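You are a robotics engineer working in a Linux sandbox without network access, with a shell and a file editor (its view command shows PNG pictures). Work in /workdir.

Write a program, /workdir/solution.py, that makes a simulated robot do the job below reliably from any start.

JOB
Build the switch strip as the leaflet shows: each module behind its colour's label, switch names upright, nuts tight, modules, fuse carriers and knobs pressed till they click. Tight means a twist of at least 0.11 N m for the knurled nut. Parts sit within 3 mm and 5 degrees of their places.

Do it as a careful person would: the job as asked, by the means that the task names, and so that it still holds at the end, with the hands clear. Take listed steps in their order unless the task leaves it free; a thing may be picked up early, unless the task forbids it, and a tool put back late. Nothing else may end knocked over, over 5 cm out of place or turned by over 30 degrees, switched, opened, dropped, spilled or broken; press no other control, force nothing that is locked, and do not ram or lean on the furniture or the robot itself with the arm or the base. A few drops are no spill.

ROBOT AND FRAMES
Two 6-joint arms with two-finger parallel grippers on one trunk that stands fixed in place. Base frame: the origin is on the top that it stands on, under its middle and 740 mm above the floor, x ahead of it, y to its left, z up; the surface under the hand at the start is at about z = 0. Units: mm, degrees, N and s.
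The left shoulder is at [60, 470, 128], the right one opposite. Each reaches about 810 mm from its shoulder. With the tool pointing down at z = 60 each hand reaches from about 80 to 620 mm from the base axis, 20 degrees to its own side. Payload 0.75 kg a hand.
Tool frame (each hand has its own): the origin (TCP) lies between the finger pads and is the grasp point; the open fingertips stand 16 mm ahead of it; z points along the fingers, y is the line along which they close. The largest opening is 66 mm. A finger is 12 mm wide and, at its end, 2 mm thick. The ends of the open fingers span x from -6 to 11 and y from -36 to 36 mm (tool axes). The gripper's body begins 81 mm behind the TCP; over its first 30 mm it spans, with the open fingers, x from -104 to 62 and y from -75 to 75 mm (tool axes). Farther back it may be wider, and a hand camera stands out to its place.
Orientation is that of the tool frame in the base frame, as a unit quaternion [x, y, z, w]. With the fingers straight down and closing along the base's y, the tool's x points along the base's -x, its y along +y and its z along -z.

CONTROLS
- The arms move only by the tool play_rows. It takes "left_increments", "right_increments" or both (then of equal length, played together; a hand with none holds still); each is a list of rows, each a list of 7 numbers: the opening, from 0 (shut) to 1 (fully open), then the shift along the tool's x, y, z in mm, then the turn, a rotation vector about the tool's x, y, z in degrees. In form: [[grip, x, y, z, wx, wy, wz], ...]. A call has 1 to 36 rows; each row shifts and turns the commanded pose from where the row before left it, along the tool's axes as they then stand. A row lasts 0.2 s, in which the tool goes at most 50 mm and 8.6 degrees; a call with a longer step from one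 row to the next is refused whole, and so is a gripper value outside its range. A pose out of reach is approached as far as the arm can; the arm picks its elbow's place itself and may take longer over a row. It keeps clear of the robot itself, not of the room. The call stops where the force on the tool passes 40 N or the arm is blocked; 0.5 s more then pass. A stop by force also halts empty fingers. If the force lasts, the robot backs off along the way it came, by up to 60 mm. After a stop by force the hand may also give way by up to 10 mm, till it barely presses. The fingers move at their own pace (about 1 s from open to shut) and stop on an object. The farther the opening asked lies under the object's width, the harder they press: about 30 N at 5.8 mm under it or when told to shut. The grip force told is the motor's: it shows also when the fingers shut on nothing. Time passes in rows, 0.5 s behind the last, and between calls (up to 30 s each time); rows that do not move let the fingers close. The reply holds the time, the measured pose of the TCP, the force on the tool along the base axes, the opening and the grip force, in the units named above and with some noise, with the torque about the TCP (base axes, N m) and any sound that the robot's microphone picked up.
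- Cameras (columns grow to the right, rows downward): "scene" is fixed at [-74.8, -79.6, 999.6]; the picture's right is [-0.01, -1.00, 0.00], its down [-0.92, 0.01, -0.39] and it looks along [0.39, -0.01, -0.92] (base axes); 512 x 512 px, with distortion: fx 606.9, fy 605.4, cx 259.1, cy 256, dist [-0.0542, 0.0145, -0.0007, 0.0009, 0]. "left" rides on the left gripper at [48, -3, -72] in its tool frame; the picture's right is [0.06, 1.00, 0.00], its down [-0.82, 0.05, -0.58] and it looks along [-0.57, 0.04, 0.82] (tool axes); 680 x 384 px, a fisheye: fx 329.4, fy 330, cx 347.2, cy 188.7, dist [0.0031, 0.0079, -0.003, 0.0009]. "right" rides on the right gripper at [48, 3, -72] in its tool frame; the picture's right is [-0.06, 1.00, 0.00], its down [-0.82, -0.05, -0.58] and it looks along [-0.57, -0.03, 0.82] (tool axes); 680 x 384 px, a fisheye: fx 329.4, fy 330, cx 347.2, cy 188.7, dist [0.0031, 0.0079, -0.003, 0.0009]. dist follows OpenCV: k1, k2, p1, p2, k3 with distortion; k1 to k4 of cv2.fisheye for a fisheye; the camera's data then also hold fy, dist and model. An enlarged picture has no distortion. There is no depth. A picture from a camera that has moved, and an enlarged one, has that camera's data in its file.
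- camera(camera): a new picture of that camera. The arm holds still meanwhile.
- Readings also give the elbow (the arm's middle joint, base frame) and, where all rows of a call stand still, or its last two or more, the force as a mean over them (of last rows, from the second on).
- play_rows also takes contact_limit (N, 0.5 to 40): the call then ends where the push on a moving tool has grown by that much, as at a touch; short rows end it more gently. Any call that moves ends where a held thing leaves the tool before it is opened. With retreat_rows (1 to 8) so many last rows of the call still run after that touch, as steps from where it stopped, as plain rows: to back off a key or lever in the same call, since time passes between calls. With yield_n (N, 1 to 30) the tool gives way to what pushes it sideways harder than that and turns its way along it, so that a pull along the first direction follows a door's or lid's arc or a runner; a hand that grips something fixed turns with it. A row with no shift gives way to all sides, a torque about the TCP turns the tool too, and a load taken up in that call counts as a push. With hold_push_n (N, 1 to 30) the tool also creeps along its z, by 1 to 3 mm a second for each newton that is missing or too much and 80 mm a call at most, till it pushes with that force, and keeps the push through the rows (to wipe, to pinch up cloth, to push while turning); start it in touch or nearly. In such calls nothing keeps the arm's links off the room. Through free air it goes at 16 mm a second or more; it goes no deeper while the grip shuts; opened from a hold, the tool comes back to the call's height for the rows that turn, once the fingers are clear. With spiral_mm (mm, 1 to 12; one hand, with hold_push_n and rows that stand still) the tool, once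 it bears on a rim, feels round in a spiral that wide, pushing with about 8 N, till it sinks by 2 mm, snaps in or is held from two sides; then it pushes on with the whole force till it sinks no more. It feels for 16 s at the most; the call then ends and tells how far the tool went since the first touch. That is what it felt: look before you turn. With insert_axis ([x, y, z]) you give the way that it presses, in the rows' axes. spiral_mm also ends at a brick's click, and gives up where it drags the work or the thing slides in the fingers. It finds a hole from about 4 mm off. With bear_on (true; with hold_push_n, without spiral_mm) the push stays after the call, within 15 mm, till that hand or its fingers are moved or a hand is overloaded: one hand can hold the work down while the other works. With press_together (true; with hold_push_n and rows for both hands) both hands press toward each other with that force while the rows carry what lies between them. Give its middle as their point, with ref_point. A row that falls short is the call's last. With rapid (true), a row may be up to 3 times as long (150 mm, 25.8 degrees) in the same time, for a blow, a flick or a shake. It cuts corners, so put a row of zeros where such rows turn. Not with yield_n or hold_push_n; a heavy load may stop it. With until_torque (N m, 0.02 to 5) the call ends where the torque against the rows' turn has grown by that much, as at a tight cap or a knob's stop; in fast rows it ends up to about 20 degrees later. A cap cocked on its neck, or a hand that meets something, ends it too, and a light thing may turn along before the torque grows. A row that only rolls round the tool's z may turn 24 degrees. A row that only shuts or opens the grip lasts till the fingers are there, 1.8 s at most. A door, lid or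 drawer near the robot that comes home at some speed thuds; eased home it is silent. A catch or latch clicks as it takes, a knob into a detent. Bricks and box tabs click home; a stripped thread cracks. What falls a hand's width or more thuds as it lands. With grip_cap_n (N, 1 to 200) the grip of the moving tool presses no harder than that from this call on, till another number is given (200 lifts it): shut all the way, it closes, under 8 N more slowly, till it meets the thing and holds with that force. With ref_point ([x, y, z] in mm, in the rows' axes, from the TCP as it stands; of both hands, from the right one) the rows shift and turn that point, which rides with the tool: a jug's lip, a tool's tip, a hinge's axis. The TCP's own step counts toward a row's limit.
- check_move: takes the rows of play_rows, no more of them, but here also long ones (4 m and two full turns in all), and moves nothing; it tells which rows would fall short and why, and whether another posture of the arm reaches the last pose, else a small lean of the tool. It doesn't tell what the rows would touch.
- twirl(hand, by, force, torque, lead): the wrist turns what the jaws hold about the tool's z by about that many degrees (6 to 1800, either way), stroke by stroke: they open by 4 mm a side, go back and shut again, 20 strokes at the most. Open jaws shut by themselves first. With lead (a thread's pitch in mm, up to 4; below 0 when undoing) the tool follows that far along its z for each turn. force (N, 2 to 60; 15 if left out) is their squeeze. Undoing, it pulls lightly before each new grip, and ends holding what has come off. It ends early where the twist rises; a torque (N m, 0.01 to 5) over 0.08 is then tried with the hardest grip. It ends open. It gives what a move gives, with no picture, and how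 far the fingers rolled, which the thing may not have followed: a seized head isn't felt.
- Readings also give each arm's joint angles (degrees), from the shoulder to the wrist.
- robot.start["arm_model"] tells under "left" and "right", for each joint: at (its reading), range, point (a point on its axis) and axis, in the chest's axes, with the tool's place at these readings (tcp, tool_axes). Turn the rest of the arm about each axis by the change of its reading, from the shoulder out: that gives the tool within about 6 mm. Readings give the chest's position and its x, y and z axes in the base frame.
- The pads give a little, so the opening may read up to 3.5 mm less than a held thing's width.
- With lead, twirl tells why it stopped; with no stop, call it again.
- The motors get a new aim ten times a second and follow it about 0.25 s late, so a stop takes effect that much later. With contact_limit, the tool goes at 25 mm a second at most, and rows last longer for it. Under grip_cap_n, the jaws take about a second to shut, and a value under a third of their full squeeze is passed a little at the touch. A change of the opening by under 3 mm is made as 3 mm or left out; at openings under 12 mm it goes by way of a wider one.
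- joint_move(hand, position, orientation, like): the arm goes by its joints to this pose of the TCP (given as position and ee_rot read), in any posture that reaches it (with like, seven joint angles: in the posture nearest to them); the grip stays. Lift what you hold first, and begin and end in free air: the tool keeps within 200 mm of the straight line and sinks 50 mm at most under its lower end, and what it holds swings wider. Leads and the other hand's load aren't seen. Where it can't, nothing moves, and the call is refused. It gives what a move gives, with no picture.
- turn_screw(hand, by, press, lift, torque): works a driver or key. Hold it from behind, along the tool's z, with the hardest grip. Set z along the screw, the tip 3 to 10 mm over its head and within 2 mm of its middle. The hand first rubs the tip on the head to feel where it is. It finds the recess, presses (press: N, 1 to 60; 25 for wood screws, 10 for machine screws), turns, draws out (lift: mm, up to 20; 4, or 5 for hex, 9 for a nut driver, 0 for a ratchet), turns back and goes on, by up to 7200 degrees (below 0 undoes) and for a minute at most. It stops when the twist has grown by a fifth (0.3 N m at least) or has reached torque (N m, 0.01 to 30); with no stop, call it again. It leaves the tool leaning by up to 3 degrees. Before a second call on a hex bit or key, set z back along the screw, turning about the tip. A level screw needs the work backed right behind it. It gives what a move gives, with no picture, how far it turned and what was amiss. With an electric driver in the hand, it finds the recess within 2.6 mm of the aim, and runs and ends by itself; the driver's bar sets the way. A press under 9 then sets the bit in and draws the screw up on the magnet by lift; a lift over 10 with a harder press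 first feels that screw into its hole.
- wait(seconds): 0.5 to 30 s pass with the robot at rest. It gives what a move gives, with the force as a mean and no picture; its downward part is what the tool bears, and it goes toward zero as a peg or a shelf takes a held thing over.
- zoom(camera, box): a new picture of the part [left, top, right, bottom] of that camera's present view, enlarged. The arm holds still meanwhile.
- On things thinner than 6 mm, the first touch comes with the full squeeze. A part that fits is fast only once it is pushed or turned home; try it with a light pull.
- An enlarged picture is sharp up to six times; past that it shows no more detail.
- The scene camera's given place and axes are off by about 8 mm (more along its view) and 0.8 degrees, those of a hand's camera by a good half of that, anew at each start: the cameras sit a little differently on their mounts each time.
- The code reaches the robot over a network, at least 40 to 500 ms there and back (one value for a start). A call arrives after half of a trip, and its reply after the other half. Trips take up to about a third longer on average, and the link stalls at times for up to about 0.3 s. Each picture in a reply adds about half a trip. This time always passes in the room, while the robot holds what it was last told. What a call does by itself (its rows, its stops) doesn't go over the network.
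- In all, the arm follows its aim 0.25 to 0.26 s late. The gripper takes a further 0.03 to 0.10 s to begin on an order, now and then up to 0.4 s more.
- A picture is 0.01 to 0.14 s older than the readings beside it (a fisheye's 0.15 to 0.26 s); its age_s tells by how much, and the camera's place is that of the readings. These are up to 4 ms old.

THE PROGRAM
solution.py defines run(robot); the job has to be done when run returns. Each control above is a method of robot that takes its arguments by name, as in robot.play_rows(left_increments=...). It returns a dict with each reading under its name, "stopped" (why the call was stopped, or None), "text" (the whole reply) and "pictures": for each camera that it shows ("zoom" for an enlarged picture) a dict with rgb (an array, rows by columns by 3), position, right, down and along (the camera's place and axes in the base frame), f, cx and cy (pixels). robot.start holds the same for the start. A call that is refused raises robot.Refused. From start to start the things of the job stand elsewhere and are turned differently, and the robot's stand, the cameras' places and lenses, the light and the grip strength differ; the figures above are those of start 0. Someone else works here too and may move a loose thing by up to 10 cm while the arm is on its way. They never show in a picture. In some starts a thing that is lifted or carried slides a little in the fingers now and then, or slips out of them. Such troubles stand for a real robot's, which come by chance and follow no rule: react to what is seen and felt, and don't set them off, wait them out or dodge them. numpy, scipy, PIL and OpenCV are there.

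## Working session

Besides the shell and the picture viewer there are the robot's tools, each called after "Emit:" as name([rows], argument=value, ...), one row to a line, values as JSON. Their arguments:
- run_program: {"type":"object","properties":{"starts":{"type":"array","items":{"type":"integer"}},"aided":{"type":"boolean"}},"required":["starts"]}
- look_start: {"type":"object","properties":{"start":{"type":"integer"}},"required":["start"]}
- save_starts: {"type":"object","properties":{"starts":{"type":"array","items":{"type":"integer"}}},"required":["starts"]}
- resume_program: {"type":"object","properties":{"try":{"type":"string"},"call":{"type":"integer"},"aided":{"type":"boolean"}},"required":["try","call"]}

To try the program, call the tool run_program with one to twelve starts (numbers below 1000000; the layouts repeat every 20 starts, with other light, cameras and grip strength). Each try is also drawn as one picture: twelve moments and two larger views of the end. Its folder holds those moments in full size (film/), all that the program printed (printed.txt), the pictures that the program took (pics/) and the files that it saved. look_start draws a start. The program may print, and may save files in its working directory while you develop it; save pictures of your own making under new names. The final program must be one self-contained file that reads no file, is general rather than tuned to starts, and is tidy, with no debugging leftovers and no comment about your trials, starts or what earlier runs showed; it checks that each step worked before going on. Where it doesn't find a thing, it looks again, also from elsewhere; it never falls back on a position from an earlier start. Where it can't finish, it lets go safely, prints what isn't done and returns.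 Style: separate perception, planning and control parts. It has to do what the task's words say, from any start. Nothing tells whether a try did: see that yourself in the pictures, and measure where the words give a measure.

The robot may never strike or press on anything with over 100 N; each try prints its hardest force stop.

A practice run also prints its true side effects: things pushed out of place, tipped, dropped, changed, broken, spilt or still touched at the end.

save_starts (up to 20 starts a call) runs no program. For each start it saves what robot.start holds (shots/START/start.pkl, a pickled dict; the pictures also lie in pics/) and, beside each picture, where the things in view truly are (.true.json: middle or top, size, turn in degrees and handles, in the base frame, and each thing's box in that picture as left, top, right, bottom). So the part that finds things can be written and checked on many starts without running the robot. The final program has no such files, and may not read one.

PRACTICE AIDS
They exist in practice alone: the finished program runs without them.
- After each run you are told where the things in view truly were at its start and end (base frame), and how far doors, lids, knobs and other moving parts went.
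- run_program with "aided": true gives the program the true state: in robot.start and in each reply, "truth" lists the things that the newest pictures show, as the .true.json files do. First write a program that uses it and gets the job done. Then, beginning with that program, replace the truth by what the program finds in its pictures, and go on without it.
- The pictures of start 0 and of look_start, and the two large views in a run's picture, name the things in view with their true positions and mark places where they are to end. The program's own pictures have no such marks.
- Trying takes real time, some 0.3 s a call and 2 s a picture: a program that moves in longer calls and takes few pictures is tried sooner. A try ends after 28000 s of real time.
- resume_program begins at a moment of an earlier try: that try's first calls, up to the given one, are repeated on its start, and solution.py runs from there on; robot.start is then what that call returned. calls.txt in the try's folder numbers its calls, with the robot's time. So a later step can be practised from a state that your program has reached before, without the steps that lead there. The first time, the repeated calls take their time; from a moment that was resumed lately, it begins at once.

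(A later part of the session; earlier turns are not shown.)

Emit:
run_program(starts=[224,225,226,227,228,229,230,231,232,233,234,235])

```text
start 224: the program ran to its end; ended at 1983 s after 872 calls; force stops 0; side effects: none; picture: runs/065_start224/film.png
truly, at the start (base frame, mm): brass fascia middle [368.0, -152.0, 7.0], turned -90.0 degrees; red switch module middle [328.0, -454.0, 20.0], turned -116.0 degrees; yellow switch module middle [290.0, 80.0, 20.0], turned -52.0 degrees; blue switch module middle [211.0, 111.0, 20.0], turned -99.0 degrees; green switch module middle [188.0, 9.0, 20.0], turned -102.0 degrees; white pilot lamp middle [81.0, -310.0, 12.0], turned 49.0 degrees; orange fuse holder middle [353.0, 265.0, 12.0], turned 87.0 degrees; brown fuse holder middle [221.0, -426.0, 12.0], turned 9.0 degrees; black dimmer module middle [338.0, -373.0, 30.0], turned -115.0 degrees; teal dimmer module middle [389.0, 163.0, 30.0], turned -74.0 degrees; orange fuse carrier middle [215.0, -335.0, 14.0], turned -66.0 degrees; brown fuse carrier middle [113.0, -154.0, 6.0], turned 82.0 degrees; knurled nut middle [230.0, -44.0, 5.0], turned -68.0 degrees; knurled nut middle [201.0, -196.0, 5.0], turned -97.0 degrees; dimmer knob middle [252.0, -192.0, 9.0], turned -138.0 degrees; dimmer knob middle [163.0, -106.0, 9.0], turned 128.0 degrees
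truly, at the end (base frame, mm): brass fascia middle [300.0, -150.0, 37.0], turned -90.0 degrees; red switch module middle [300.0, -66.0, 28.0], turned -90.0 degrees; yellow switch module middle [300.0, -94.0, 28.0], turned -91.0 degrees; blue switch module middle [300.0, -206.0, 28.0], turned -90.0 degrees; green switch module middle [300.0, -234.0, 29.0], turned -90.0 degrees; white pilot lamp middle [300.0, -150.0, 28.0], turned 89.0 degrees; orange fuse holder middle [300.0, -122.0, 26.0], turned -90.0 degrees; brown fuse holder middle [300.0, -178.0, 26.0], turned -90.0 degrees; black dimmer module middle [300.0, -20.0, 38.0], turned -90.0 degrees; teal dimmer module middle [300.0, -280.0, 38.0], turned -90.0 degrees; orange fuse carrier middle [300.0, -122.0, 42.0], turned -90.0 degrees; brown fuse carrier middle [300.0, -178.0, 42.0], turned -90.0 degrees; knurled nut middle [300.0, -20.0, 48.0], turned 155.0 degrees; knurled nut middle [300.0, -280.0, 48.0], turned -96.0 degrees; dimmer knob middle [300.0, -20.0, 66.0], turned -24.0 degrees; dimmer knob middle [300.0, -280.0, 66.0], turned 155.0 degrees
The switch strip is built.
cpu 129

start 225: the program ran to its end; ended at 2219 s after 980 calls; force stops 0; side effects: none; picture: runs/065_start225/film.png
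truly, at the start (base frame, mm): brass fascia middle [375.0, -146.0, 7.0], turned -96.0 degrees; red switch module middle [291.0, -409.0, 20.0], turned -98.0 degrees; yellow switch module middle [281.0, 106.0, 12.0], turned -5.0 degrees; blue switch module middle [200.0, 170.0, 20.0], turned -65.0 degrees; green switch module middle [109.0, -86.0, 12.0], turned -21.0 degrees; white pilot lamp middle [387.0, -426.0, 12.0], turned -121.0 degrees; orange fuse holder middle [96.0, 56.0, 12.0], turned 57.0 degrees; brown fuse holder middle [144.0, -253.0, 12.0], turned 78.0 degrees; black dimmer module middle [218.0, -480.0, 12.0], turned 132.0 degrees; teal dimmer module middle [283.0, 187.0, 12.0], turned 143.0 degrees; orange fuse carrier middle [121.0, -198.0, 6.0], turned 96.0 degrees; brown fuse carrier middle [259.0, -254.0, 14.0], turned -65.0 degrees; knurled nut middle [160.0, -145.0, 5.0], turned -114.0 degrees; knurled nut middle [219.0, -99.0, 5.0], turned -78.0 degrees; dimmer knob middle [257.0, -201.0, 9.0], turned -97.0 degrees; dimmer knob middle [181.0, -36.0, 9.0], turned -113.0 degrees
truly, at the end (base frame, mm): brass fascia middle [300.0, -150.0, 37.0], turned -90.0 degrees; red switch module middle [300.0, -66.0, 28.0], turned -90.0 degrees; yellow switch module middle [300.0, -94.0, 28.0], turned -90.0 degrees; blue switch module middle [300.0, -206.0, 28.0], turned -90.0 degrees; green switch module middle [300.0, -234.0, 28.0], turned -89.0 degrees; white pilot lamp middle [300.0, -150.0, 28.0], turned 90.0 degrees; orange fuse holder middle [300.0, -122.0, 26.0], turned -90.0 degrees; brown fuse holder middle [300.0, -178.0, 26.0], turned -90.0 degrees; teal dimmer module middle [300.0, -280.0, 38.0], turned -90.0 degrees; orange fuse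 carrier middle [300.0, -122.0, 41.0], turned -90.0 degrees; brown fuse carrier middle [300.0, -178.0, 42.0], turned -90.0 degrees; knurled nut middle [300.0, -20.0, 48.0], turned 4.0 degrees; knurled nut middle [300.0, -280.0, 48.0], turned 72.0 degrees; dimmer knob middle [300.0, -280.0, 66.0], turned 93.0 degrees; dimmer knob middle [300.0, -20.0, 66.0], turned -35.0 degrees
The switch strip is built.
cpu 192

start 226: the program ran to its end; ended at 2122 s after 826 calls; force stops 0; side effects: none; picture: runs/065_start226/film.png
truly, at the start (base frame, mm): brass fascia middle [419.0, -285.0, 7.0], turned 96.0 degrees; red switch module middle [249.0, -363.0, 20.0], turned -118.0 degrees; yellow switch module middle [276.0, 205.0, 20.0], turned -100.0 degrees; blue switch module middle [333.0, 294.0, 20.0], turned -99.0 degrees; green switch module middle [184.0, 144.0, 12.0], turned 162.0 degrees; white pilot lamp middle [116.0, -85.0, 12.0], turned 58.0 degrees; orange fuse holder middle [74.0, 105.0, 12.0], turned 135.0 degrees; brown fuse holder middle [318.0, -300.0, 12.0], turned -89.0 degrees; black dimmer module middle [146.0, -278.0, 30.0], turned -57.0 degrees; teal dimmer module middle [390.0, 135.0, 30.0], turned -124.0 degrees; orange fuse carrier middle [226.0, -260.0, 14.0], turned -91.0 degrees; brown fuse carrier middle [179.0, -101.0, 14.0], turned -124.0 degrees; knurled nut middle [237.0, 18.0, 5.0], turned -92.0 degrees; knurled nut middle [185.0, -34.0, 5.0], turned -57.0 degrees; dimmer knob middle [223.0, -110.0, 9.0], turned -92.0 degrees; dimmer knob middle [177.0, 50.0, 9.0], turned -87.0 degrees
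truly, at the end (base frame, mm): brass fascia middle [300.0, -50.0, 37.0], turned -90.0 degrees; red switch module middle [300.0, 34.0, 28.0], turned -90.0 degrees; yellow switch module middle [300.0, 6.0, 28.0], turned -90.0 degrees; blue switch module middle [300.0, -106.0, 28.0], turned -90.0 degrees; green switch module middle [300.0, -134.0, 29.0], turned -90.0 degrees; white pilot lamp middle [300.0, -50.0, 28.0], turned 89.0 degrees; orange fuse holder middle [300.0, -22.0, 26.0], turned 90.0 degrees; brown fuse holder middle [300.0, -78.0, 26.0], turned 90.0 degrees; teal dimmer module middle [300.0, -180.0, 38.0], turned 90.0 degrees; orange fuse carrier middle [300.0, -22.0, 42.0], turned -90.0 degrees; brown fuse carrier middle [300.0, -78.0, 42.0], turned -90.0 degrees; knurled nut middle [300.0, -180.0, 48.0], turned -44.0 degrees; knurled nut middle [300.0, 80.0, 49.0], turned -148.0 degrees; dimmer knob middle [300.0, -180.0, 66.0], turned 101.0 degrees; dimmer knob middle [300.0, 80.0, 66.0], turned 169.0 degrees
The switch strip is built.
cpu 103

start 227: the program ran to its end; ended at 2310 s after 877 calls; force stops 0; side effects: none; picture: runs/065_start227/film.png
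truly, at the start (base frame, mm): brass fascia middle [404.0, 88.0, 7.0], turned -89.0 degrees; red switch module middle [381.0, -456.0, 20.0], turned -61.0 degrees; yellow switch module middle [310.0, 87.0, 20.0], turned -99.0 degrees; blue switch module middle [176.0, 77.0, 20.0], turned -127.0 degrees; green switch module middle [152.0, -65.0, 20.0], turned -87.0 degrees; white pilot lamp middle [309.0, -484.0, 12.0], turned 97.0 degrees; orange fuse holder middle [246.0, 85.0, 12.0], turned 127.0 degrees; brown fuse holder middle [431.0, -217.0, 12.0], turned -141.0 degrees; black dimmer module middle [147.0, -329.0, 30.0], turned -114.0 degrees; teal dimmer module middle [307.0, 164.0, 12.0], turned -22.0 degrees; orange fuse carrier middle [162.0, -251.0, 6.0], turned 83.0 degrees; brown fuse carrier middle [252.0, -244.0, 14.0], turned -116.0 degrees; knurled nut middle [194.0, -174.0, 5.0], turned -102.0 degrees; knurled nut middle [212.0, -92.0, 5.0], turned -100.0 degrees; dimmer knob middle [254.0, -194.0, 9.0], turned -117.0 degrees; dimmer knob middle [155.0, -120.0, 9.0], turned -115.0 degrees
truly, at the end (base frame, mm): brass fascia middle [300.0, -151.0, 37.0], turned -90.0 degrees; red switch module middle [300.0, -66.0, 28.0], turned -90.0 degrees; yellow switch module middle [300.0, -94.0, 28.0], turned -90.0 degrees; blue switch module middle [300.0, -206.0, 28.0], turned -90.0 degrees; green switch module middle [300.0, -234.0, 29.0], turned -90.0 degrees; white pilot lamp middle [300.0, -150.0, 28.0], turned -90.0 degrees; orange fuse holder middle [300.0, -122.0, 26.0], turned 90.0 degrees; brown fuse holder middle [300.0, -178.0, 26.0], turned -90.0 degrees; teal dimmer module middle [300.0, -280.0, 38.0], turned -90.0 degrees; orange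 fuse carrier middle [300.0, -122.0, 41.0], turned -90.0 degrees; brown fuse carrier middle [300.0, -178.0, 42.0], turned -90.0 degrees; knurled nut middle [300.0, -280.0, 49.0], turned -170.0 degrees; knurled nut middle [300.0, -20.0, 48.0], turned -160.0 degrees; dimmer knob middle [300.0, -20.0, 66.0], turned -131.0 degrees; dimmer knob middle [300.0, -280.0, 66.0], turned 153.0 degrees
orange fuse holder at -28 mm: stopped in row 8 (right hand): the held thing left the tool; the commanded pose is now the measured one
brown fuse holder at +28 mm: stopped in row 3 (right hand): the held thing left the tool; the commanded pose is now the measured one
brown fuse holder at +28 mm: stopped in row 8 (right hand): the held thing left the tool; the commanded pose is now the measured one
The switch strip is built.
cpu 154

start 228: the program ran to its end; ended at 852 s after 353 calls; force stops 0; side effects: none; picture: runs/065_start228/film.png
truly, at the start (base frame, mm): brass fascia middle [412.0, -386.0, 7.0], turned -88.0 degrees; red switch module middle [232.0, -458.0, 20.0], turned -66.0 degrees; yellow switch module middle [373.0, -16.0, 12.0], turned 108.0 degrees; blue switch module middle [168.0, 110.0, 20.0], turned -120.0 degrees; green switch module middle [308.0, 81.0, 12.0], turned 22.0 degrees; white pilot lamp middle [99.0, -236.0, 12.0], turned -136.0 degrees; orange fuse holder middle [400.0, 148.0, 12.0], turned -17.0 degrees; brown fuse holder middle [83.0, -155.0, 12.0], turned -177.0 degrees; black dimmer module middle [187.0, -364.0, 30.0], turned -74.0 degrees; teal dimmer module middle [272.0, 166.0, 30.0], turned -65.0 degrees; orange fuse carrier middle [240.0, -351.0, 14.0], turned -93.0 degrees; brown fuse carrier middle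 [215.0, -229.0, 14.0], turned -65.0 degrees; knurled nut middle [353.0, -91.0, 5.0], turned -78.0 degrees; knurled nut middle [197.0, -88.0, 5.0], turned -66.0 degrees; dimmer knob middle [361.0, -168.0, 9.0], turned 179.0 degrees; dimmer knob middle [210.0, -180.0, 9.0], turned -92.0 degrees
truly, at the end (base frame, mm): brass fascia middle [412.0, -386.0, 7.0], turned -88.0 degrees; red switch module middle [300.0, -66.0, 28.0], turned -91.0 degrees; yellow switch module middle [300.0, -94.0, 28.0], turned -90.0 degrees; blue switch module middle [168.0, 60.0, 20.0], turned -150.0 degrees; green switch module middle [300.0, -234.0, 28.0], turned -90.0 degrees; white pilot lamp middle [99.0, -236.0, 12.0], turned -136.0 degrees; orange fuse holder middle [400.0, 148.0, 12.0], turned -17.0 degrees; brown fuse holder middle [83.0, -155.0, 12.0], turned -177.0 degrees; black dimmer module middle [187.0, -364.0, 30.0], turned -74.0 degrees; teal dimmer module middle [272.0, 166.0, 30.0], turned -65.0 degrees; orange fuse carrier middle [240.0, -351.0, 14.0], turned -93.0 degrees; brown fuse carrier middle [215.0, -229.0, 14.0], turned -65.0 degrees; knurled nut middle [353.0, -91.0, 5.0], turned -78.0 degrees; knurled nut middle [197.0, -88.0, 5.0], turned -66.0 degrees; dimmer knob middle [361.0, -168.0, 9.0], turned 179.0 degrees; dimmer knob middle [210.0, -180.0, 9.0], turned -92.0 degrees
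red switch at -84 mm: it is no longer where it was
yellow switch at -56 mm: it is no longer where it was
blue switch at +56 mm: it is no longer where it was
blue switch at +56 mm: it is no longer where it was
blue switch at +56 mm: it is no longer where it was
green switch at +84 mm: it is no longer where it was
blue switch at +56 mm: it is no longer where it was
blue switch at +56 mm: it is no longer where it was
blue switch at +56 mm: it is no longer where it was
blue switch at +56 mm: it is no longer where it was
blue switch at +56 mm: it is no longer where it was
blue switch at +56 mm: it is no longer where it was
Not done: blue switch at +56 mm, white pilot lamp at +0 mm, orange fuse holder at -28 mm, brown fuse holder at +28 mm, black dimmer at -130 mm, teal dimmer at +130 mm, brass fascia at +0 mm, orange fuse carrier at -28 mm, brown fuse carrier at +28 mm, steel nut at -130 mm, steel nut at +130 mm, brass knob at -130 mm, brass knob at +130 mm
cpu 130

start 229: the program ran to its end; ended at 2125 s after 849 calls; force stops 0; side effects: none; picture: runs/065_start229/film.png
truly, at the start (base frame, mm): brass fascia middle [389.0, -220.0, 7.0], turned 93.0 degrees; red switch module middle [297.0, -328.0, 20.0], turned -67.0 degrees; yellow switch module middle [375.0, 37.0, 20.0], turned -55.0 degrees; blue switch module middle [135.0, 78.0, 20.0], turned -113.0 degrees; green switch module middle [207.0, 63.0, 12.0], turned -32.0 degrees; white pilot lamp middle [169.0, -336.0, 12.0], turned 173.0 degrees; orange fuse holder middle [355.0, 126.0, 12.0], turned 26.0 degrees; brown fuse holder middle [229.0, -470.0, 12.0], turned 67.0 degrees; black dimmer module middle [232.0, -320.0, 30.0], turned -105.0 degrees; teal dimmer module middle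 [292.0, 174.0, 30.0], turned -117.0 degrees; orange fuse carrier middle [127.0, -165.0, 6.0], turned 96.0 degrees; brown fuse carrier middle [226.0, -261.0, 14.0], turned -68.0 degrees; knurled nut middle [193.0, -12.0, 5.0], turned -73.0 degrees; knurled nut middle [244.0, -47.0, 5.0], turned 73.0 degrees; dimmer knob middle [241.0, -127.0, 9.0], turned -78.0 degrees; dimmer knob middle [161.0, -113.0, 9.0], turned -109.0 degrees
truly, at the end (base frame, mm): brass fascia middle [300.0, -101.0, 37.0], turned 90.0 degrees; red switch module middle [300.0, -16.0, 28.0], turned -90.0 degrees; yellow switch module middle [300.0, -44.0, 28.0], turned -90.0 degrees; blue switch module middle [300.0, -156.0, 28.0], turned -91.0 degrees; green switch module middle [300.0, -184.0, 28.0], turned -90.0 degrees; white pilot lamp middle [300.0, -100.0, 28.0], turned 90.0 degrees; orange fuse holder middle [300.0, -72.0, 26.0], turned -90.0 degrees; brown fuse holder middle [300.0, -128.0, 26.0], turned 90.0 degrees; teal dimmer module middle [300.0, -230.0, 38.0], turned 90.0 degrees; orange fuse carrier middle [300.0, -72.0, 42.0], turned -90.0 degrees; brown fuse carrier middle [300.0, -128.0, 42.0], turned -91.0 degrees; knurled nut middle [300.0, -230.0, 48.0], turned 90.0 degrees; knurled nut middle [300.0, 30.0, 48.0], turned 3.0 degrees; dimmer knob middle [300.0, -230.0, 66.0], turned 119.0 degrees; dimmer knob middle [300.0, 30.0, 66.0], turned 30.0 degrees
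The switch strip is built.
cpu 145

start 230: the program ran to its end; ended at 1866 s after 831 calls; force stops 0; side effects: none; picture: runs/065_start230/film.png
truly, at the start (base frame, mm): brass fascia middle [382.0, -158.0, 7.0], turned 83.0 degrees; red switch module middle [191.0, -370.0, 20.0], turned -78.0 degrees; yellow switch module middle [442.0, 79.0, 20.0], turned -110.0 degrees; blue switch module middle [278.0, 232.0, 20.0], turned -119.0 degrees; green switch module middle [226.0, 54.0, 20.0], turned -61.0 degrees; white pilot lamp middle [64.0, -208.0, 12.0], turned -167.0 degrees; orange fuse holder middle [322.0, 297.0, 12.0], turned -172.0 degrees; brown fuse holder middle [106.0, 40.0, 12.0], turned -141.0 degrees; black dimmer module middle [250.0, -372.0, 30.0], turned -101.0 degrees; teal dimmer module middle [328.0, 178.0, 30.0], turned -88.0 degrees; orange fuse carrier middle [256.0, -284.0, 6.0], turned -9.0 degrees; brown fuse carrier middle [180.0, -181.0, 14.0], turned -103.0 degrees; knurled nut middle [148.0, -129.0, 5.0], turned -88.0 degrees; knurled nut middle [256.0, -73.0, 5.0], turned -60.0 degrees; dimmer knob middle [208.0, -127.0, 9.0], turned -163.0 degrees; dimmer knob middle [165.0, -74.0, 9.0], turned -114.0 degrees
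truly, at the end (base frame, mm): brass fascia middle [300.0, -100.0, 37.0], turned 90.0 degrees; red switch module middle [300.0, -16.0, 28.0], turned -90.0 degrees; yellow switch module middle [300.0, -44.0, 28.0], turned -90.0 degrees; blue switch module middle [300.0, -156.0, 28.0], turned -89.0 degrees; green switch module middle [300.0, -184.0, 28.0], turned -90.0 degrees; white pilot lamp middle [300.0, -100.0, 28.0], turned 90.0 degrees; orange fuse holder middle [300.0, -72.0, 26.0], turned -90.0 degrees; brown fuse holder middle [300.0, -128.0, 26.0], turned 90.0 degrees; black dimmer module middle [300.0, 30.0, 38.0], turned -90.0 degrees; teal dimmer module middle [300.0, -230.0, 38.0], turned 90.0 degrees; orange fuse carrier middle [300.0, -72.0, 42.0], turned -90.0 degrees; brown fuse carrier middle [300.0, -128.0, 42.0], turned -90.0 degrees; knurled nut middle [300.0, 30.0, 49.0], turned -88.0 degrees; knurled nut middle [300.0, -230.0, 48.0], turned 109.0 degrees; dimmer knob middle [300.0, -230.0, 66.0], turned 105.0 degrees; dimmer knob middle [300.0, 30.0, 66.0], turned 18.0 degrees
orange fuse holder at -28 mm: it is no longer where it was
The switch strip is built.
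cpu 131

start 231: the program ran to its end; ended at 2642 s after 1068 calls; force stops 0; side effects: none; picture: runs/065_start231/film.png
truly, at the start (base frame, mm): brass fascia middle [467.0, -112.0, 7.0], turned 86.0 degrees; red switch module middle [369.0, -331.0, 20.0], turned -115.0 degrees; yellow switch module middle [414.0, 87.0, 20.0], turned -61.0 degrees; blue switch module middle [140.0, 127.0, 12.0], turned -111.0 degrees; green switch module middle [233.0, 88.0, 12.0], turned 42.0 degrees; white pilot lamp middle [170.0, -167.0, 12.0], turned 140.0 degrees; orange fuse holder middle [507.0, 143.0, 12.0], turned -125.0 degrees; brown fuse holder middle [105.0, -317.0, 12.0], turned 144.0 degrees; black dimmer module middle [282.0, -350.0, 30.0], turned -67.0 degrees; teal dimmer module middle [362.0, 200.0, 30.0], turned -101.0 degrees; orange fuse carrier middle [275.0, -282.0, 14.0], turned -63.0 degrees; brown fuse carrier middle [280.0, -73.0, 14.0], turned -83.0 degrees; knurled nut middle [260.0, 15.0, 5.0], turned -92.0 degrees; knurled nut middle [301.0, -13.0, 5.0], turned -88.0 degrees; dimmer knob middle [232.0, -99.0, 9.0], turned -103.0 degrees; dimmer knob middle [299.0, -154.0, 9.0], turned -95.0 degrees
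truly, at the end (base frame, mm): brass fascia middle [350.0, -100.0, 37.0], turned 90.0 degrees; red switch module middle [350.0, -16.0, 28.0], turned -90.0 degrees; yellow switch module middle [350.0, -44.0, 28.0], turned -90.0 degrees; blue switch module middle [350.0, -156.0, 28.0], turned -90.0 degrees; green switch module middle [350.0, -184.0, 29.0], turned -90.0 degrees; white pilot lamp middle [350.0, -100.0, 28.0], turned 90.0 degrees; orange fuse holder middle [350.0, -72.0, 26.0], turned 90.0 degrees; brown fuse holder middle [350.0, -128.0, 26.0], turned 90.0 degrees; teal dimmer module middle [350.0, -230.0, 38.0], turned -91.0 degrees; orange fuse carrier middle [350.0, -72.0, 42.0], turned -90.0 degrees; brown fuse carrier middle [350.0, -128.0, 42.0], turned -91.0 degrees; knurled nut middle [350.0, -230.0, 48.0], turned 133.0 degrees; knurled nut middle [350.0, 30.0, 49.0], turned 172.0 degrees; dimmer knob middle [350.0, -230.0, 66.0], turned -8.0 degrees; dimmer knob middle [350.0, 30.0, 66.0], turned -116.0 degrees
yellow switch at -56 mm: stopped in row 5 (right hand): the held thing left the tool; the commanded pose is now the measured one
orange fuse holder at -28 mm: stopped in row 15 (right hand): the held thing left the tool; the commanded pose is now the measured one
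The switch strip is built.
cpu 287

start 232: the program ran to its end; ended at 1975 s after 862 calls; force stops 0; side effects: none; picture: runs/065_start232/film.png
truly, at the start (base frame, mm): brass fascia middle [448.0, 63.0, 7.0], turned -85.0 degrees; red switch module middle [325.0, -261.0, 20.0], turned -81.0 degrees; yellow switch module middle [237.0, 225.0, 20.0], turned -78.0 degrees; blue switch module middle [268.0, 333.0, 20.0], turned -94.0 degrees; green switch module middle [199.0, 143.0, 20.0], turned -68.0 degrees; white pilot lamp middle [184.0, -50.0, 12.0], turned -33.0 degrees; orange fuse holder middle [107.0, 49.0, 12.0], turned 141.0 degrees; brown fuse holder middle [496.0, -410.0, 12.0], turned 108.0 degrees; black dimmer module middle [125.0, -282.0, 12.0], turned 162.0 degrees; teal dimmer module middle [403.0, 312.0, 12.0], turned 75.0 degrees; orange fuse carrier middle [327.0, -196.0, 14.0], turned -106.0 degrees; brown fuse carrier middle [240.0, -99.0, 14.0], turned -89.0 degrees; knurled nut middle [213.0, 68.0, 5.0], turned -57.0 degrees; knurled nut middle [256.0, 21.0, 5.0], turned -130.0 degrees; dimmer knob middle [276.0, -52.0, 9.0], turned -82.0 degrees; dimmer knob middle [302.0, 39.0, 9.0], turned -92.0 degrees
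truly, at the end (base frame, mm): brass fascia middle [350.0, 0.0, 37.0], turned -90.0 degrees; red switch module middle [350.0, 84.0, 28.0], turned -90.0 degrees; yellow switch module middle [350.0, 56.0, 28.0], turned -91.0 degrees; blue switch module middle [350.0, -56.0, 28.0], turned -90.0 degrees; green switch module middle [350.0, -84.0, 28.0], turned -90.0 degrees; white pilot lamp middle [350.0, 0.0, 28.0], turned 90.0 degrees; orange fuse holder middle [350.0, 28.0, 26.0], turned 90.0 degrees; brown fuse holder middle [350.0, -28.0, 26.0], turned 90.0 degrees; teal dimmer module middle [350.0, -130.0, 38.0], turned -90.0 degrees; orange fuse carrier middle [350.0, 28.0, 41.0], turned -91.0 degrees; brown fuse carrier middle [350.0, -28.0, 42.0], turned -90.0 degrees; knurled nut middle [350.0, 130.0, 48.0], turned -102.0 degrees; knurled nut middle [350.0, -130.0, 48.0], turned -141.0 degrees; dimmer knob middle [350.0, -130.0, 66.0], turned -67.0 degrees; dimmer knob middle [350.0, 130.0, 66.0], turned -122.0 degrees
blue switch at +56 mm: it is no longer where it was
The switch strip is built.
cpu 116

start 233: the program ran to its end; ended at 2076 s after 896 calls; force stops 0; side effects: none; picture: runs/065_start233/film.png
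truly, at the start (base frame, mm): brass fascia middle [410.0, -136.0, 7.0], turned -92.0 degrees; red switch module middle [343.0, -414.0, 20.0], turned -118.0 degrees; yellow switch module middle [345.0, 104.0, 12.0], turned -118.0 degrees; blue switch module middle [150.0, 178.0, 20.0], turned -115.0 degrees; green switch module middle [245.0, 84.0, 20.0], turned -107.0 degrees; white pilot lamp middle [120.0, -190.0, 12.0], turned -152.0 degrees; orange fuse holder middle [441.0, 152.0, 12.0], turned 57.0 degrees; brown fuse holder middle [379.0, -340.0, 12.0], turned -18.0 degrees; black dimmer module middle [232.0, -303.0, 30.0], turned -118.0 degrees; teal dimmer module middle [342.0, 174.0, 12.0], turned -164.0 degrees; orange fuse carrier middle [202.0, -218.0, 6.0], turned -38.0 degrees; brown fuse carrier middle [194.0, -88.0, 14.0], turned -106.0 degrees; knurled nut middle [225.0, -135.0, 5.0], turned -103.0 degrees; knurled nut middle [262.0, -90.0, 5.0], turned -108.0 degrees; dimmer knob middle [305.0, -215.0, 9.0], turned -85.0 degrees; dimmer knob middle [274.0, -138.0, 9.0], turned -69.0 degrees
truly, at the end (base frame, mm): brass fascia middle [350.0, -100.0, 37.0], turned 90.0 degrees; red switch module middle [350.0, -16.0, 28.0], turned -91.0 degrees; yellow switch module middle [350.0, -44.0, 28.0], turned -90.0 degrees; blue switch module middle [350.0, -156.0, 28.0], turned -90.0 degrees; green switch module middle [350.0, -184.0, 28.0], turned -90.0 degrees; white pilot lamp middle [350.0, -100.0, 28.0], turned -89.0 degrees; orange fuse holder middle [350.0, -72.0, 26.0], turned 90.0 degrees; brown fuse holder middle [350.0, -128.0, 26.0], turned -89.0 degrees; teal dimmer module middle [350.0, -230.0, 38.0], turned -91.0 degrees; orange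 fuse carrier middle [350.0, -72.0, 42.0], turned -89.0 degrees; brown fuse carrier middle [350.0, -128.0, 41.0], turned -89.0 degrees; knurled nut middle [350.0, -230.0, 49.0], turned -92.0 degrees; knurled nut middle [350.0, 30.0, 49.0], turned -94.0 degrees; dimmer knob middle [350.0, -230.0, 66.0], turned 156.0 degrees; dimmer knob middle [350.0, 30.0, 66.0], turned 129.0 degrees; leaflet middle [617.0, -201.0, 133.0], turned -80.0 degrees
The switch strip is built.
cpu 128

start 234: the program ran to its end; ended at 2150 s after 896 calls; force stops 0; side effects: none; picture: runs/065_start234/film.png
truly, at the start (base frame, mm): brass fascia middle [393.0, 94.0, 7.0], turned -83.0 degrees; red switch module middle [392.0, -421.0, 20.0], turned -123.0 degrees; yellow switch module middle [279.0, 137.0, 20.0], turned -90.0 degrees; blue switch module middle [118.0, 85.0, 20.0], turned -112.0 degrees; green switch module middle [220.0, 43.0, 20.0], turned -123.0 degrees; white pilot lamp middle [455.0, -311.0, 12.0], turned 19.0 degrees; orange fuse holder middle [222.0, 196.0, 12.0], turned -177.0 degrees; brown fuse holder middle [431.0, -240.0, 12.0], turned 84.0 degrees; black dimmer module middle [228.0, -404.0, 30.0], turned -99.0 degrees; teal dimmer module middle [282.0, 201.0, 30.0], turned -85.0 degrees; orange fuse carrier middle [154.0, -259.0, 6.0], turned 29.0 degrees; brown fuse carrier middle [121.0, -126.0, 14.0], turned -77.0 degrees; knurled nut middle [340.0, -123.0, 5.0], turned -69.0 degrees; knurled nut middle [219.0, -13.0, 5.0], turned -129.0 degrees; dimmer knob middle [175.0, -120.0, 9.0], turned -104.0 degrees; dimmer knob middle [168.0, -33.0, 9.0], turned 76.0 degrees
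truly, at the end (base frame, mm): brass fascia middle [300.0, -100.0, 37.0], turned 90.0 degrees; red switch module middle [300.0, -16.0, 28.0], turned -90.0 degrees; yellow switch module middle [300.0, -44.0, 28.0], turned -90.0 degrees; blue switch module middle [300.0, -156.0, 28.0], turned -90.0 degrees; green switch module middle [300.0, -184.0, 28.0], turned -90.0 degrees; white pilot lamp middle [300.0, -100.0, 28.0], turned -90.0 degrees; orange fuse holder middle [300.0, -72.0, 26.0], turned 90.0 degrees; brown fuse holder middle [300.0, -128.0, 26.0], turned 90.0 degrees; teal dimmer module middle [300.0, -230.0, 38.0], turned 90.0 degrees; orange fuse carrier middle [300.0, -72.0, 42.0], turned -89.0 degrees; brown fuse carrier middle [300.0, -128.0, 42.0], turned -89.0 degrees; knurled nut middle [300.0, -230.0, 48.0], turned -59.0 degrees; knurled nut middle [300.0, 30.0, 48.0], turned 48.0 degrees; dimmer knob middle [300.0, -230.0, 66.0], turned -46.0 degrees; dimmer knob middle [300.0, 30.0, 66.0], turned 75.0 degrees
The switch strip is built.
cpu 132

start 235: the program ran to its end; ended at 2008 s after 865 calls; force stops 0; side effects: none; picture: runs/065_start235/film.png
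truly, at the start (base frame, mm): brass fascia middle [447.0, -73.0, 7.0], turned 94.0 degrees; red switch module middle [436.0, -341.0, 20.0], turned -107.0 degrees; yellow switch module middle [252.0, 138.0, 20.0], turned -117.0 degrees; blue switch module middle [361.0, 142.0, 20.0], turned -107.0 degrees; green switch module middle [156.0, -24.0, 20.0], turned -87.0 degrees; white pilot lamp middle [190.0, -335.0, 12.0], turned 173.0 degrees; orange fuse holder middle [136.0, 193.0, 12.0], turned 169.0 degrees; brown fuse holder middle [133.0, -240.0, 12.0], turned -50.0 degrees; black dimmer module middle [283.0, -364.0, 30.0], turned -54.0 degrees; teal dimmer module middle [391.0, 244.0, 12.0], turned 111.0 degrees; orange fuse carrier middle [174.0, -116.0, 14.0], turned -106.0 degrees; brown fuse carrier middle [264.0, -212.0, 6.0], turned 43.0 degrees; knurled nut middle [297.0, -27.0, 5.0], turned -108.0 degrees; knurled nut middle [249.0, -49.0, 5.0], turned 76.0 degrees; dimmer knob middle [265.0, -148.0, 9.0], turned -112.0 degrees; dimmer knob middle [219.0, 0.0, 9.0], turned -170.0 degrees
truly, at the end (base frame, mm): brass fascia middle [350.0, -101.0, 37.0], turned 90.0 degrees; red switch module middle [350.0, -16.0, 28.0], turned -90.0 degrees; yellow switch module middle [350.0, -44.0, 28.0], turned -90.0 degrees; blue switch module middle [350.0, -156.0, 28.0], turned -90.0 degrees; green switch module middle [350.0, -184.0, 29.0], turned -90.0 degrees; white pilot lamp middle [350.0, -100.0, 28.0], turned 90.0 degrees; orange fuse holder middle [350.0, -72.0, 26.0], turned -90.0 degrees; brown fuse holder middle [350.0, -128.0, 26.0], turned 90.0 degrees; black dimmer module middle [350.0, 30.0, 38.0], turned -90.0 degrees; teal dimmer module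 middle [350.0, -230.0, 38.0], turned -90.0 degrees; orange fuse carrier middle [350.0, -72.0, 42.0], turned -92.0 degrees; brown fuse carrier middle [350.0, -128.0, 41.0], turned -90.0 degrees; knurled nut middle [350.0, -230.0, 48.0], turned -76.0 degrees; knurled nut middle [350.0, 30.0, 49.0], turned 4.0 degrees; dimmer knob middle [350.0, -230.0, 66.0], turned 25.0 degrees; dimmer knob middle [350.0, 30.0, 66.0], turned 70.0 degrees
The switch strip is built.
cpu 147
```

```bash
cd /workdir; grep -v -E "felt|touch|lined|bear|grip|stroke|tips|checkpoint" runs/065_start228/text.txt | cut -c1-170; grep -c leaflet runs/065_start23[0-5]/*.txt | grep -v ":0"; ls runs/065_start233 | grep -v jpg
```

```text
  59 == red switch at -84 mm fit 3.6 r [ 234.6 -444.2   16. ] [303.8 -53.    8. ] pitch 0 F [0.8 0.5 2.7] op 66.1  
  61 relocate 0.05 [-6.1  3.6  0.  -0.   0.   2.8] {'red': -207, 'yellow': -190, 'blue': -207, 'green': -207}
  61 !!!! red switch at -84 mm it is no longer where it was
  64 search red switch at -84 mm
  68 == red switch at -84 mm fit 0.3 r [ 309.7 -503.4   16.3] [303.8 -53.    8. ] pitch 1 F [-6.5  2.4 -1.7] op 66.1  
  70 relocate 0.76 [0.1 0.1 0.2 0.6 0.  0. ] {'red': 191, 'yellow': 127, 'blue': 127, 'green': 127}
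  75 shut r [ 0.4 -0.9 -0.3 -0.  -0.4 -0. ] F [0.1 0.9 4.1] op 38.9  
  79 held 0.76 [ 0.2 -0.  -0.4  0.2 -0.7  0.1]
 101 == yellow switch at -56 mm stage 7.2 r [378.   -7.3  12.7] [379.4 -38.2  11.9] pitch 15 F [ -5.9 -11.7  -1.4] op 65.8  
 103 relocate 0.78 [ 0.1 -0.1  0.   0.   0.8  0.1] {'red': 100, 'yellow': 129, 'blue': 100, 'green': 100}
 107 shut r [ 0.9 -0.6 -0.4 -0.   0.   0. ] F [-2.3 -3.4  2.2] op 38.9  
 110 held 0.84 [ 0.6  0.1  0.9  0.  -0.  -0.3]
 114 down r [-0.2  0.1  0.5  0.1 -0.1  0. ] F [-2.9 -2.8  3.3] op 38.9  
 121 == yellow switch at -56 mm stage 4.0 l [382.9 -22.2  12.6] [379.5 -37.8   0. ] pitch 45 F [ 6.1 -1.   4.2] op 66.1  
 124 relocate 0.25 [-0.1 -4.6 -9.3  2.1 -0.1  0.1] {'red': -113, 'yellow': -99, 'blue': -113, 'green': -112}
 124 !!!! yellow switch at -56 mm it is no longer where it was
 135 == yellow switch at -56 mm stage 4.7 l [383.2 -48.8  12.2] [404.8 -64.4   0. ] pitch 37 F [ 5.6 -0.5  3.4] op 66.1  
 138 relocate 0.80 [ 0.2  0.7 -0.5  0.   0.2  0.1] {'red': 94, 'yellow': 133, 'blue': 94, 'green': 94}
 145 shut l [ 0.8 -0.2  0.  -0.   0.2  0.3] F [-4.5  5.2  1.6] op 38.9  
 149 held 0.83 [ 0.5 -0.2  0.1  0.5 -0.   0.4]
 153 down l [ 0.4  0.8  0.8 -0.  -0.2  0.4] F [-0.  -0.2  1.8] op 38.9  
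 161 == yellow switch at -56 mm fit 0.2 r [406.7 -39.2  16.8] [303.7 -81.    8. ] pitch 0 F [-9.2 -9.3 -1.6] op 65.8  
 163 relocate 0.73 [ 0.4 -0.  -0.2  0.   0.2  0.1] {'red': 115, 'yellow': 143, 'blue': 115, 'green': 115}
 169 shut r [-0.4  0.6 -0.7 -0.1 -0.  -0.4] F [ 8.9 12.  -0.3] op 38.9  
 173 held 0.71 [ 0.4 -0.1 -1.2  0.2 -0.3 -0.1]
 197 == blue switch at +56 mm stage 3.2 l [172.4 122.8  16.4] [180.  45.   0.] pitch 1 F [ 5.9 -0.1  3.6] op 65.8  
 201 relocate 0.18 [ 6.   9.1  0.1 -0.  -0.   0.1] {'red': -142, 'yellow': -130, 'blue': -142, 'green': -140}
 201 !!!! blue switch at +56 mm it is no longer where it was
 206 == blue switch at +56 mm fit 3.6 r [170.9  95.6  16.4] [ 303.4 -193.     8. ] pitch 0 F [6.3 0.1 3.5] op 65.8  
 210 relocate 0.15 [-6.8 -7.3 -0.  -0.   0.   0.1] {'red': -157, 'yellow': -139, 'blue': -155, 'green': -157}
 210 !!!! blue switch at +56 mm it is no longer where it was
 215 == blue switch at +56 mm stage 3.2 l [172.1 123.   16.4] [180.  45.   0.] pitch 1 F [ 5.7 -0.7  3.4] op 65.8  
 220 relocate 0.14 [ 5.4 10.7  0.1  0.1 -0.  -0.3] {'red': -161, 'yellow': -155, 'blue': -161, 'green': -158}
 220 !!!! blue switch at +56 mm it is no longer where it was
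 223 == green switch at +84 mm stage 4.2 l [308.   64.   12.7] [243.1  33.3   0. ] pitch 37 F [-3.4  6.6 -0.6] op 65.8  
 226 relocate 0.83 [ 0.4  0.5 -0.8 -0.1  0.5  0.1] {'red': 109, 'yellow': 109, 'blue': 109, 'green': 166}
 230 shut l [ 0.  -0.9  0.1  0.4  0.1  0.1] F [-6.   5.1  1.4] op 38.9  
 233 held 0.82 [ 0.6 -0.3 -0.2  0.3  0.   0. ]
 236 down l [ 0.1 -0.4 -0.2 -0.1 -0.1 -0.1] F [-0.6 -1.6  3.1] op 38.9  
 241 == green switch at +84 mm fit 0.0 r [243.9  33.8  16.6] [ 303.3 -221.     8. ] pitch 0 F [5.9 0.2 3.7] op 65.8  
 245 relocate 0.14 [-13.4  -3.9  -0.    0.1  -0.3  -6.7] {'red': -165, 'yellow': -157, 'blue': -165, 'green': -151}
 245 !!!! green switch at +84 mm it is no longer where it was
 250 == green switch at +84 mm fit 1.2 r [244.8  61.2  16.6] [ 303.3 -221.     8. ] pitch 0 F [ -1.9 -10.7  -1.3] op 65.8  
 252 relocate 0.72 [-0.1 -0.4 -0.2  0.  -0.   0.2] {'red': 112, 'yellow': 112, 'blue': 112, 'green': 170}
 258 shut r [ 1.5 -0.8  1.5  0.   0.4 -0.1] F [ 0.2 -0.6  2.7] op 38.9  
 261 held 0.73 [-1.4 -0.1  1.2  0.2  0.1  0.5]
 284 == blue switch at +56 mm stage 3.2 l [172.2 122.9  16.3] [180.  45.   0.] pitch 1 F [ 5.4 -0.2  3.8] op 65.8  
 288 relocate 0.18 [ 6.1  9.2  0.1 -0.1 -0.1 -0.1] {'red': -140, 'yellow': -129, 'blue': -140, 'green': -138}
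 288 !!!! blue switch at +56 mm it is no longer where it was
 293 == blue switch at +56 mm fit 3.4 r [171.3  95.5  16.4] [ 303.4 -193.     8. ] pitch 0 F [ 6.2 -0.   3.7] op 65.8  
 297 relocate 0.15 [ -3.1 -12.3   0.    0.8  -0.1   0. ] {'red': -159, 'yellow': -141, 'blue': -159, 'green': -159}
 297 !!!! blue switch at +56 mm it is no longer where it was
 302 == blue switch at +56 mm stage 3.2 l [172.4 123.   16.4] [180.  45.   0.] pitch 1 F [ 5.7 -0.8  3.4] op 65.8  
 307 relocate 0.15 [ 3.3 14.   0.1  0.3 -0.1 -0.1] {'red': -133, 'yellow': -124, 'blue': -133, 'green': -132}
 307 !!!! blue switch at +56 mm it is no longer where it was
 312 == blue switch at +56 mm fit 3.3 r [171.8  95.3  16.4] [ 303.4 -193.     8. ] pitch 0 F [5.9 0.  3.1] op 65.8  
 316 relocate 0.18 [-3.7 -9.1 -0.4  0.1 -0.7  0.2] {'red': -161, 'yellow': -150, 'blue': -161, 'green': -160}
 316 !!!! blue switch at +56 mm it is no longer where it was
 321 == blue switch at +56 mm stage 3.2 l [172.4 123.2  16.2] [180.  45.   0.] pitch 1 F [-0.1 -0.4 -5.1] op 65.8  
 324 relocate 0.21 [ 3.3  7.7  0.2 -0.1  0.8 -0.4] {'red': -148, 'yellow': -142, 'blue': -147, 'green': -142}
 324 !!!! blue switch at +56 mm it is no longer where it was
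 329 == blue switch at +56 mm stage 3.1 l [171.6  95.8  16.7] [171.6  45.8   0. ] pitch 0 F [-1.9  8.9 -1.4] op 65.8  
 331 relocate 0.74 [ 1.2  0.5  0.2 -0.1 -0.1  0.1] {'red': 119, 'yellow': 119, 'blue': 179, 'green': 119}
 335 shut l [ 1.2 -0.1 -0.1 -0.1  0.  -0.4] F [ 0.1 -2.4  4.9] op 38.9  
 338 held 0.70 [-1.6  0.1 -1.7 -0.6 -0.1 -0.2]
 341 down l [ 0.5  0.3  0.6 -0.  -0.2  0. ] F [ 1.  -2.6  6.7] op 38.9  
 346 == blue switch at +56 mm fit 0.0 r [172.1  45.9  16.5] [ 303.4 -193.     8. ] pitch 0 F [5.9 0.9 3.4] op 65.8  
 350 relocate 0.21 [-14.7  -3.1  -0.1  -0.1  -0.2   0.2] {'red': -130, 'yellow': -126, 'blue': -114, 'green': -129}
 350 !!!! blue switch at +56 mm it is no longer where it was
calls.txt
film
film.png
log.pkl
pics
printed.txt
solution.py
text.txt
```

```bash
cd /workdir && sed -n 60,151p src/d_arm.py; cat tmp/u.py; python3 tmp/l.py 065_start228 0 30 | cut -c1-130; head -c 600 runs/065_start233/printed.txt
```

```text
class ArmModel:
    """Where an arm and its camera truly are for given motor angles."""

    # Prior spread of the unknowns: zero error of each joint, shift and turn of the arm's foot and of the camera.
    SPREAD = np.r_[np.array([1.2, 0.5, 0.5, 3, 3, 3]) * DEG, 3, 3, 2, np.array([0.4, 0.4, 0.01]) * DEG,
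                   4, 4, 7, np.full(3, 0.35 * DEG)]

    def __init__(self, kinematics, stated_mount):
        self.kinematics = kinematics
        self.stated_mount = stated_mount
        self.errors = np.zeros(len(self.SPREAD))

    @property
    def mount(self):
        """Pose of the camera in the tool frame."""
        return nudge(self.stated_mount, self.errors[12:])

    @property
    def foot(self):
        """Carries poses of the arm as it is read to where they truly are."""
        shoulder = shift(*self.kinematics.shoulder)
        return nudge(shoulder, self.errors[6:12]) @ inverse(shoulder)

    def tool(self, motors):
        return self.foot @ self.kinematics.forward(motors + self.errors[:6])

    def motors(self, tool):
        """Motor angles that put the tool at a pose, or at each of a stack; NaN where none do."""
        return self.kinematics.backward(inverse(self.foot) @ tool) - self.errors[:6]


class Calibration:
    """Least-squares estimate of both arms' errors and the frame's place from sightings of the frame."""

    PLACE_SPREAD = np.r_[100, 100, 0.01, 0.001 * DEG, 0.001 * DEG, 20 * DEG]
    ARM_NOISE = np.r_[0.2, 0.2, 0.2, np.full(3, 0.06 * DEG)]

    def __init__(self, models):
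        self.models = list(models)
        self.level_guess = None
        self.place_error = np.zeros(6)
        self.sightings = []

    @property
    def frame(self):
        return nudge(self.level_guess, self.place_error)

    def add_frame(self, model, motors, match):
        """match: the frame as fitted in a picture taken at these motor angles."""
        if self.level_guess is None:
            seen = model.tool(motors) @ model.mount @ match.seen
            self.level_guess = pose(about(Z, heading(seen)), (*seen[:2, 3], 0))
        carry = self._carry(inverse(match.seen))
        covariance = np.linalg.inv(match.information) + carry @ np.diag(self.ARM_NOISE ** 2) @ carry.T
        self.sightings.append((model, motors, match.seen, np.linalg.inv(covariance)))
        self._solve()

    @staticmethod
    def _carry(frame):
        """Turns a small motion given in the axes of frame into one in the axes that frame is given in."""
        rotation, position = frame[:3, :3], frame[:3, 3]
        return np.block([[rotation, np.cross(position, rotation.T).T], [np.zeros((3, 3)), rotation]])

    def _solve(self):
        size = len(ArmModel.SPREAD)
        prior = np.diag(np.concatenate([ArmModel.SPREAD] * len(self.models) + [self.PLACE_SPREAD]) ** -2.0)
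        for _ in range(3):
            values = np.concatenate([model.errors for model in self.models] + [self.place_error])
            normal, gradient = prior.copy(), -prior @ values
            for model, slopes, error, weight in self._equations():
                jacobian = np.zeros((6, len(values)))
                first = self.models.index(model) * size
                jacobian[:, first:first + size] = slopes
                jacobian[:, -6:] = -np.eye(6)
                weight = weight / max(1.0, np.sqrt(error @ weight @ error) / 5)
                normal += jacobian.T @ weight @ jacobian
                gradient += jacobian.T @ weight @ error
            values += np.linalg.solve(normal, gradient)
            for k, model in enumerate(self.models):
                model.errors = values[k * size:(k + 1) * size]
            self.place_error = values[-6:]

    def _equations(self):
        for model, motors, seen, weight in self.sightings:
            tool, points, axes = model.kinematics.chain(motors + model.errors[:6])
            back = inverse(tool @ model.mount @ seen)
            slopes = np.c_[self._carry(back) @ np.c_[np.cross(points, axes), axes].T,
                           self._carry(back @ shift(*model.kinematics.shoulder)), self._carry(inverse(seen))]
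            yield model, slopes, offset(model.foot @ inverse(back), self.frame), weight


import sys; sys.path.insert(0,'.')
from lib import *
import json,glob
from mont import mont
def loadpic(f):
    p=json.load(open(f[:-4]+'.json')); p['rgb']=cv2.imread(f)[:,:,::-1].copy()
    for k in('position','right','down','along'): p[k]=np.array(p[k])
    return p
def loadrun(r):
    L,N=pickle.load(open(f'runs/{r}/log.pkl','rb'))
    class R: start=L[0][2]
    arms={h:Arm(R,h) for h in('left','right')}
    return L,N,arms
def picof(r,i,L=None,_c={}):
    if r not in _c:
        L=pickle.load(open(f"runs/{r}/log.pkl","rb"))[0]; fs=sorted(glob.glob(f"runs/{r}/pics/*_zoom.png"),key=lambda f:int(f.split("/")[-1].split("_")[0])); ii=[k for k,l in enumerate(L) if l[0]=="zoom" and "refused" not in l[2]]; _c[r]=dict(zip(ii[::-1],fs[::-1]))
    return loadpic(_c[r][i])
def drawv(v,items,scale=1):
    im=np.clip(v.image,0,255).astype(np.uint8)[:,:,::-1].copy()
    if scale!=1: im=cv2.resize(im,None,fx=scale,fy=scale,interpolation=cv2.INTER_CUBIC)
    for k,(sh,seen) in enumerate(items):
        i,px,n=v.edge_points(sh,seen)
        for p in (px+.5)*scale-.5: cv2.circle(im,(int(p[0]*16),int(p[1]*16)),12,[(0,0,255),(0,255,0),(255,0,255),(255,255,0)][k%4],-1,cv2.LINE_AA,4)
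    return im
def replay(r,_c={}):
    if r in _c: return _c[r]
    L,N,arms=loadrun(r); a=arms['right']; cal=Calibration([x.model for x in arms.values()])
    for k in [k for k,l in enumerate(L) if l[0]=='zoom'][:6]:
        a._read([l[2] for l in L[:k] if l[0]=='play_rows'][-1]); v=mkview(a,picof(r,k))
        if not cal.sightings: m=find_long_part(v,FRAME,np.arange(220,460,4),np.arange(-300,160,4),np.arange(-99,-80,3),(20,20,20,5,5,5))
        else: f=cal.frame; m=find_long_part(v,FRAME,f[0,3]+np.arange(-20,21,4),f[1,3]+np.arange(-20,21,4),heading(f)+np.arange(-3,4,3),(20,20,20,5,5,5),5)
        cal.add_frame(a.model,a.motors,m)
    def view(i):
        a._read([l[2] for l in L[:i] if l[0]=='play_rows'][-1]); return mkview(a,picof(r,i))
    _c[r]=L,a,cal,view
    return _c[r]
0 start
1 l 22 g66 [ 40.5 432.3 -31.    1.1  -0.9  -3.5] -> [300.1 484.7 246.6] j [ -4 -22 109   1  94  -1] F [6 0 4] op 66.1  
2 r 10 g66 [ 41.2 180.  -18.2  -0.6  -0.7   0.1] -> [290.8 -78.6 267.4] j [ 60  22  52   0 107  59] F [ -6 -12  -7] op 66.1  
3 zoom
4 r 10 g66 [  57.7 -130.8   66.4    1.3   -0.8  -44.9] -> [ 279. -226.  200.] j [ 49  -5 102  -2  84   5] F [6 7 3] op 66.1  
5 zoom
6 r 10 g66 [-12.8   3.8  51.9   0.    1.5  44.7] -> [ 288.9 -218.5  152.2] j [ 49  -1 106  -2  76  48] F [1 1 3] op 66.1  
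7 zoom
8 r 17 g66 [ -6.6  -8.    8.5   0.4  -0.2 -89.5] -> [ 299.  -222.   144.8] j [ 47   0 106  -2  75 -42] F [-1  0  4] op 66.1  
9 zoom
10 r 16 g66 [-23.5 -22.3 -34.9  -8.1  19.1 -77.9] -> [ 305.9 -186.4  169.6] j [  58   14   86  -18   96 -108] F [-4 -8 -2] op 66.1
11 zoom
12 r 36 g66 [ 28.5  -6.7  38.8  -9.1  -8.3 218.9] -> [ 302.7 -247.   145.7] j [ 44  -2 108  -3  76  96] F [4 6 1] op 66.1  
13 r 5 g66 [-3.2 -3.3  2.2 -0.8  1.5 19. ] -> [ 301.6 -252.9  144.2] j [ 43  -3 110  -2  74 113] F [5 4 1] op 66.1  
14 zoom
15 r 24 g66 [  31.7  -22.3  -11.2  -16.9   -7.8 -130.4] -> [ 257.4 -274.7  149. ] j [ 40 -28 135   9  50 -25] F [1 4 2] op 66.1  
16 zoom
17 r 15 g66 [  47.6 -210.6 -119.9   11.8   22.2   62.7] -> [ 300.7 -481.5  246.8] j [ -3 -22 108   1  94   0] F [-4  0 -6] op 66.1
18 l 28 g66 [ -94.3 -543.4  106.    12.3   -7.4   33.3] -> [265.4 -34.8 177.2] j [68 30 57  1 80 36] F [-6 14 -5] op 66.1  
19 zoom
20 l 8 g66 [  4.8   8.6  42.1  -6.3  -4.5 -28.7] -> [271.2 -35.1 142.6] j [70 32 61 -7 76 70] F [ 2 -2  3] op 66.1  
21 zoom
22 l 17 g66 [-11.2   9.2  15.6  -0.3  -0.3  88.5] -> [284.3 -36.5 127.7] j [ 69  33  61  -8  74 -20] F [ 0 -4  4] op 66.1  
23 zoom
24 l 23 g66 [-11.6  -5.9 -14.6   0.5  11.3 125.6] -> [273.3 -37.8 135.3] j [  75   36   58  -22   81 -136] F [-1  6 -1] op 66.1  
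25 zoom
26 l 36 g66 [  15.7   -5.9   -1.7    4.4   -1.  -226.9] -> [281.3 -16.4 132. ] j [ 70  33  61 -11  80  82] F [ 3 -9  0] op 66.1  
27 l 11 g66 [ -4.5   3.3   0.3  -1.2   2.2 -58.1] -> [283.3 -10.5 133. ] j [ 68  32  63  -8  80 139] F [  5 -15   2] op 66.1  
28 zoom
29 l 24 g66 [ 13.8   6.7 -11.7  14.1  -1.6 129.1] -> [267.2   0.6 140. ] j [68 17 88 -6 52 10] F [  2 -11   1] op 66.1  
30 zoom
The switch strip is built.
cpu 128
```

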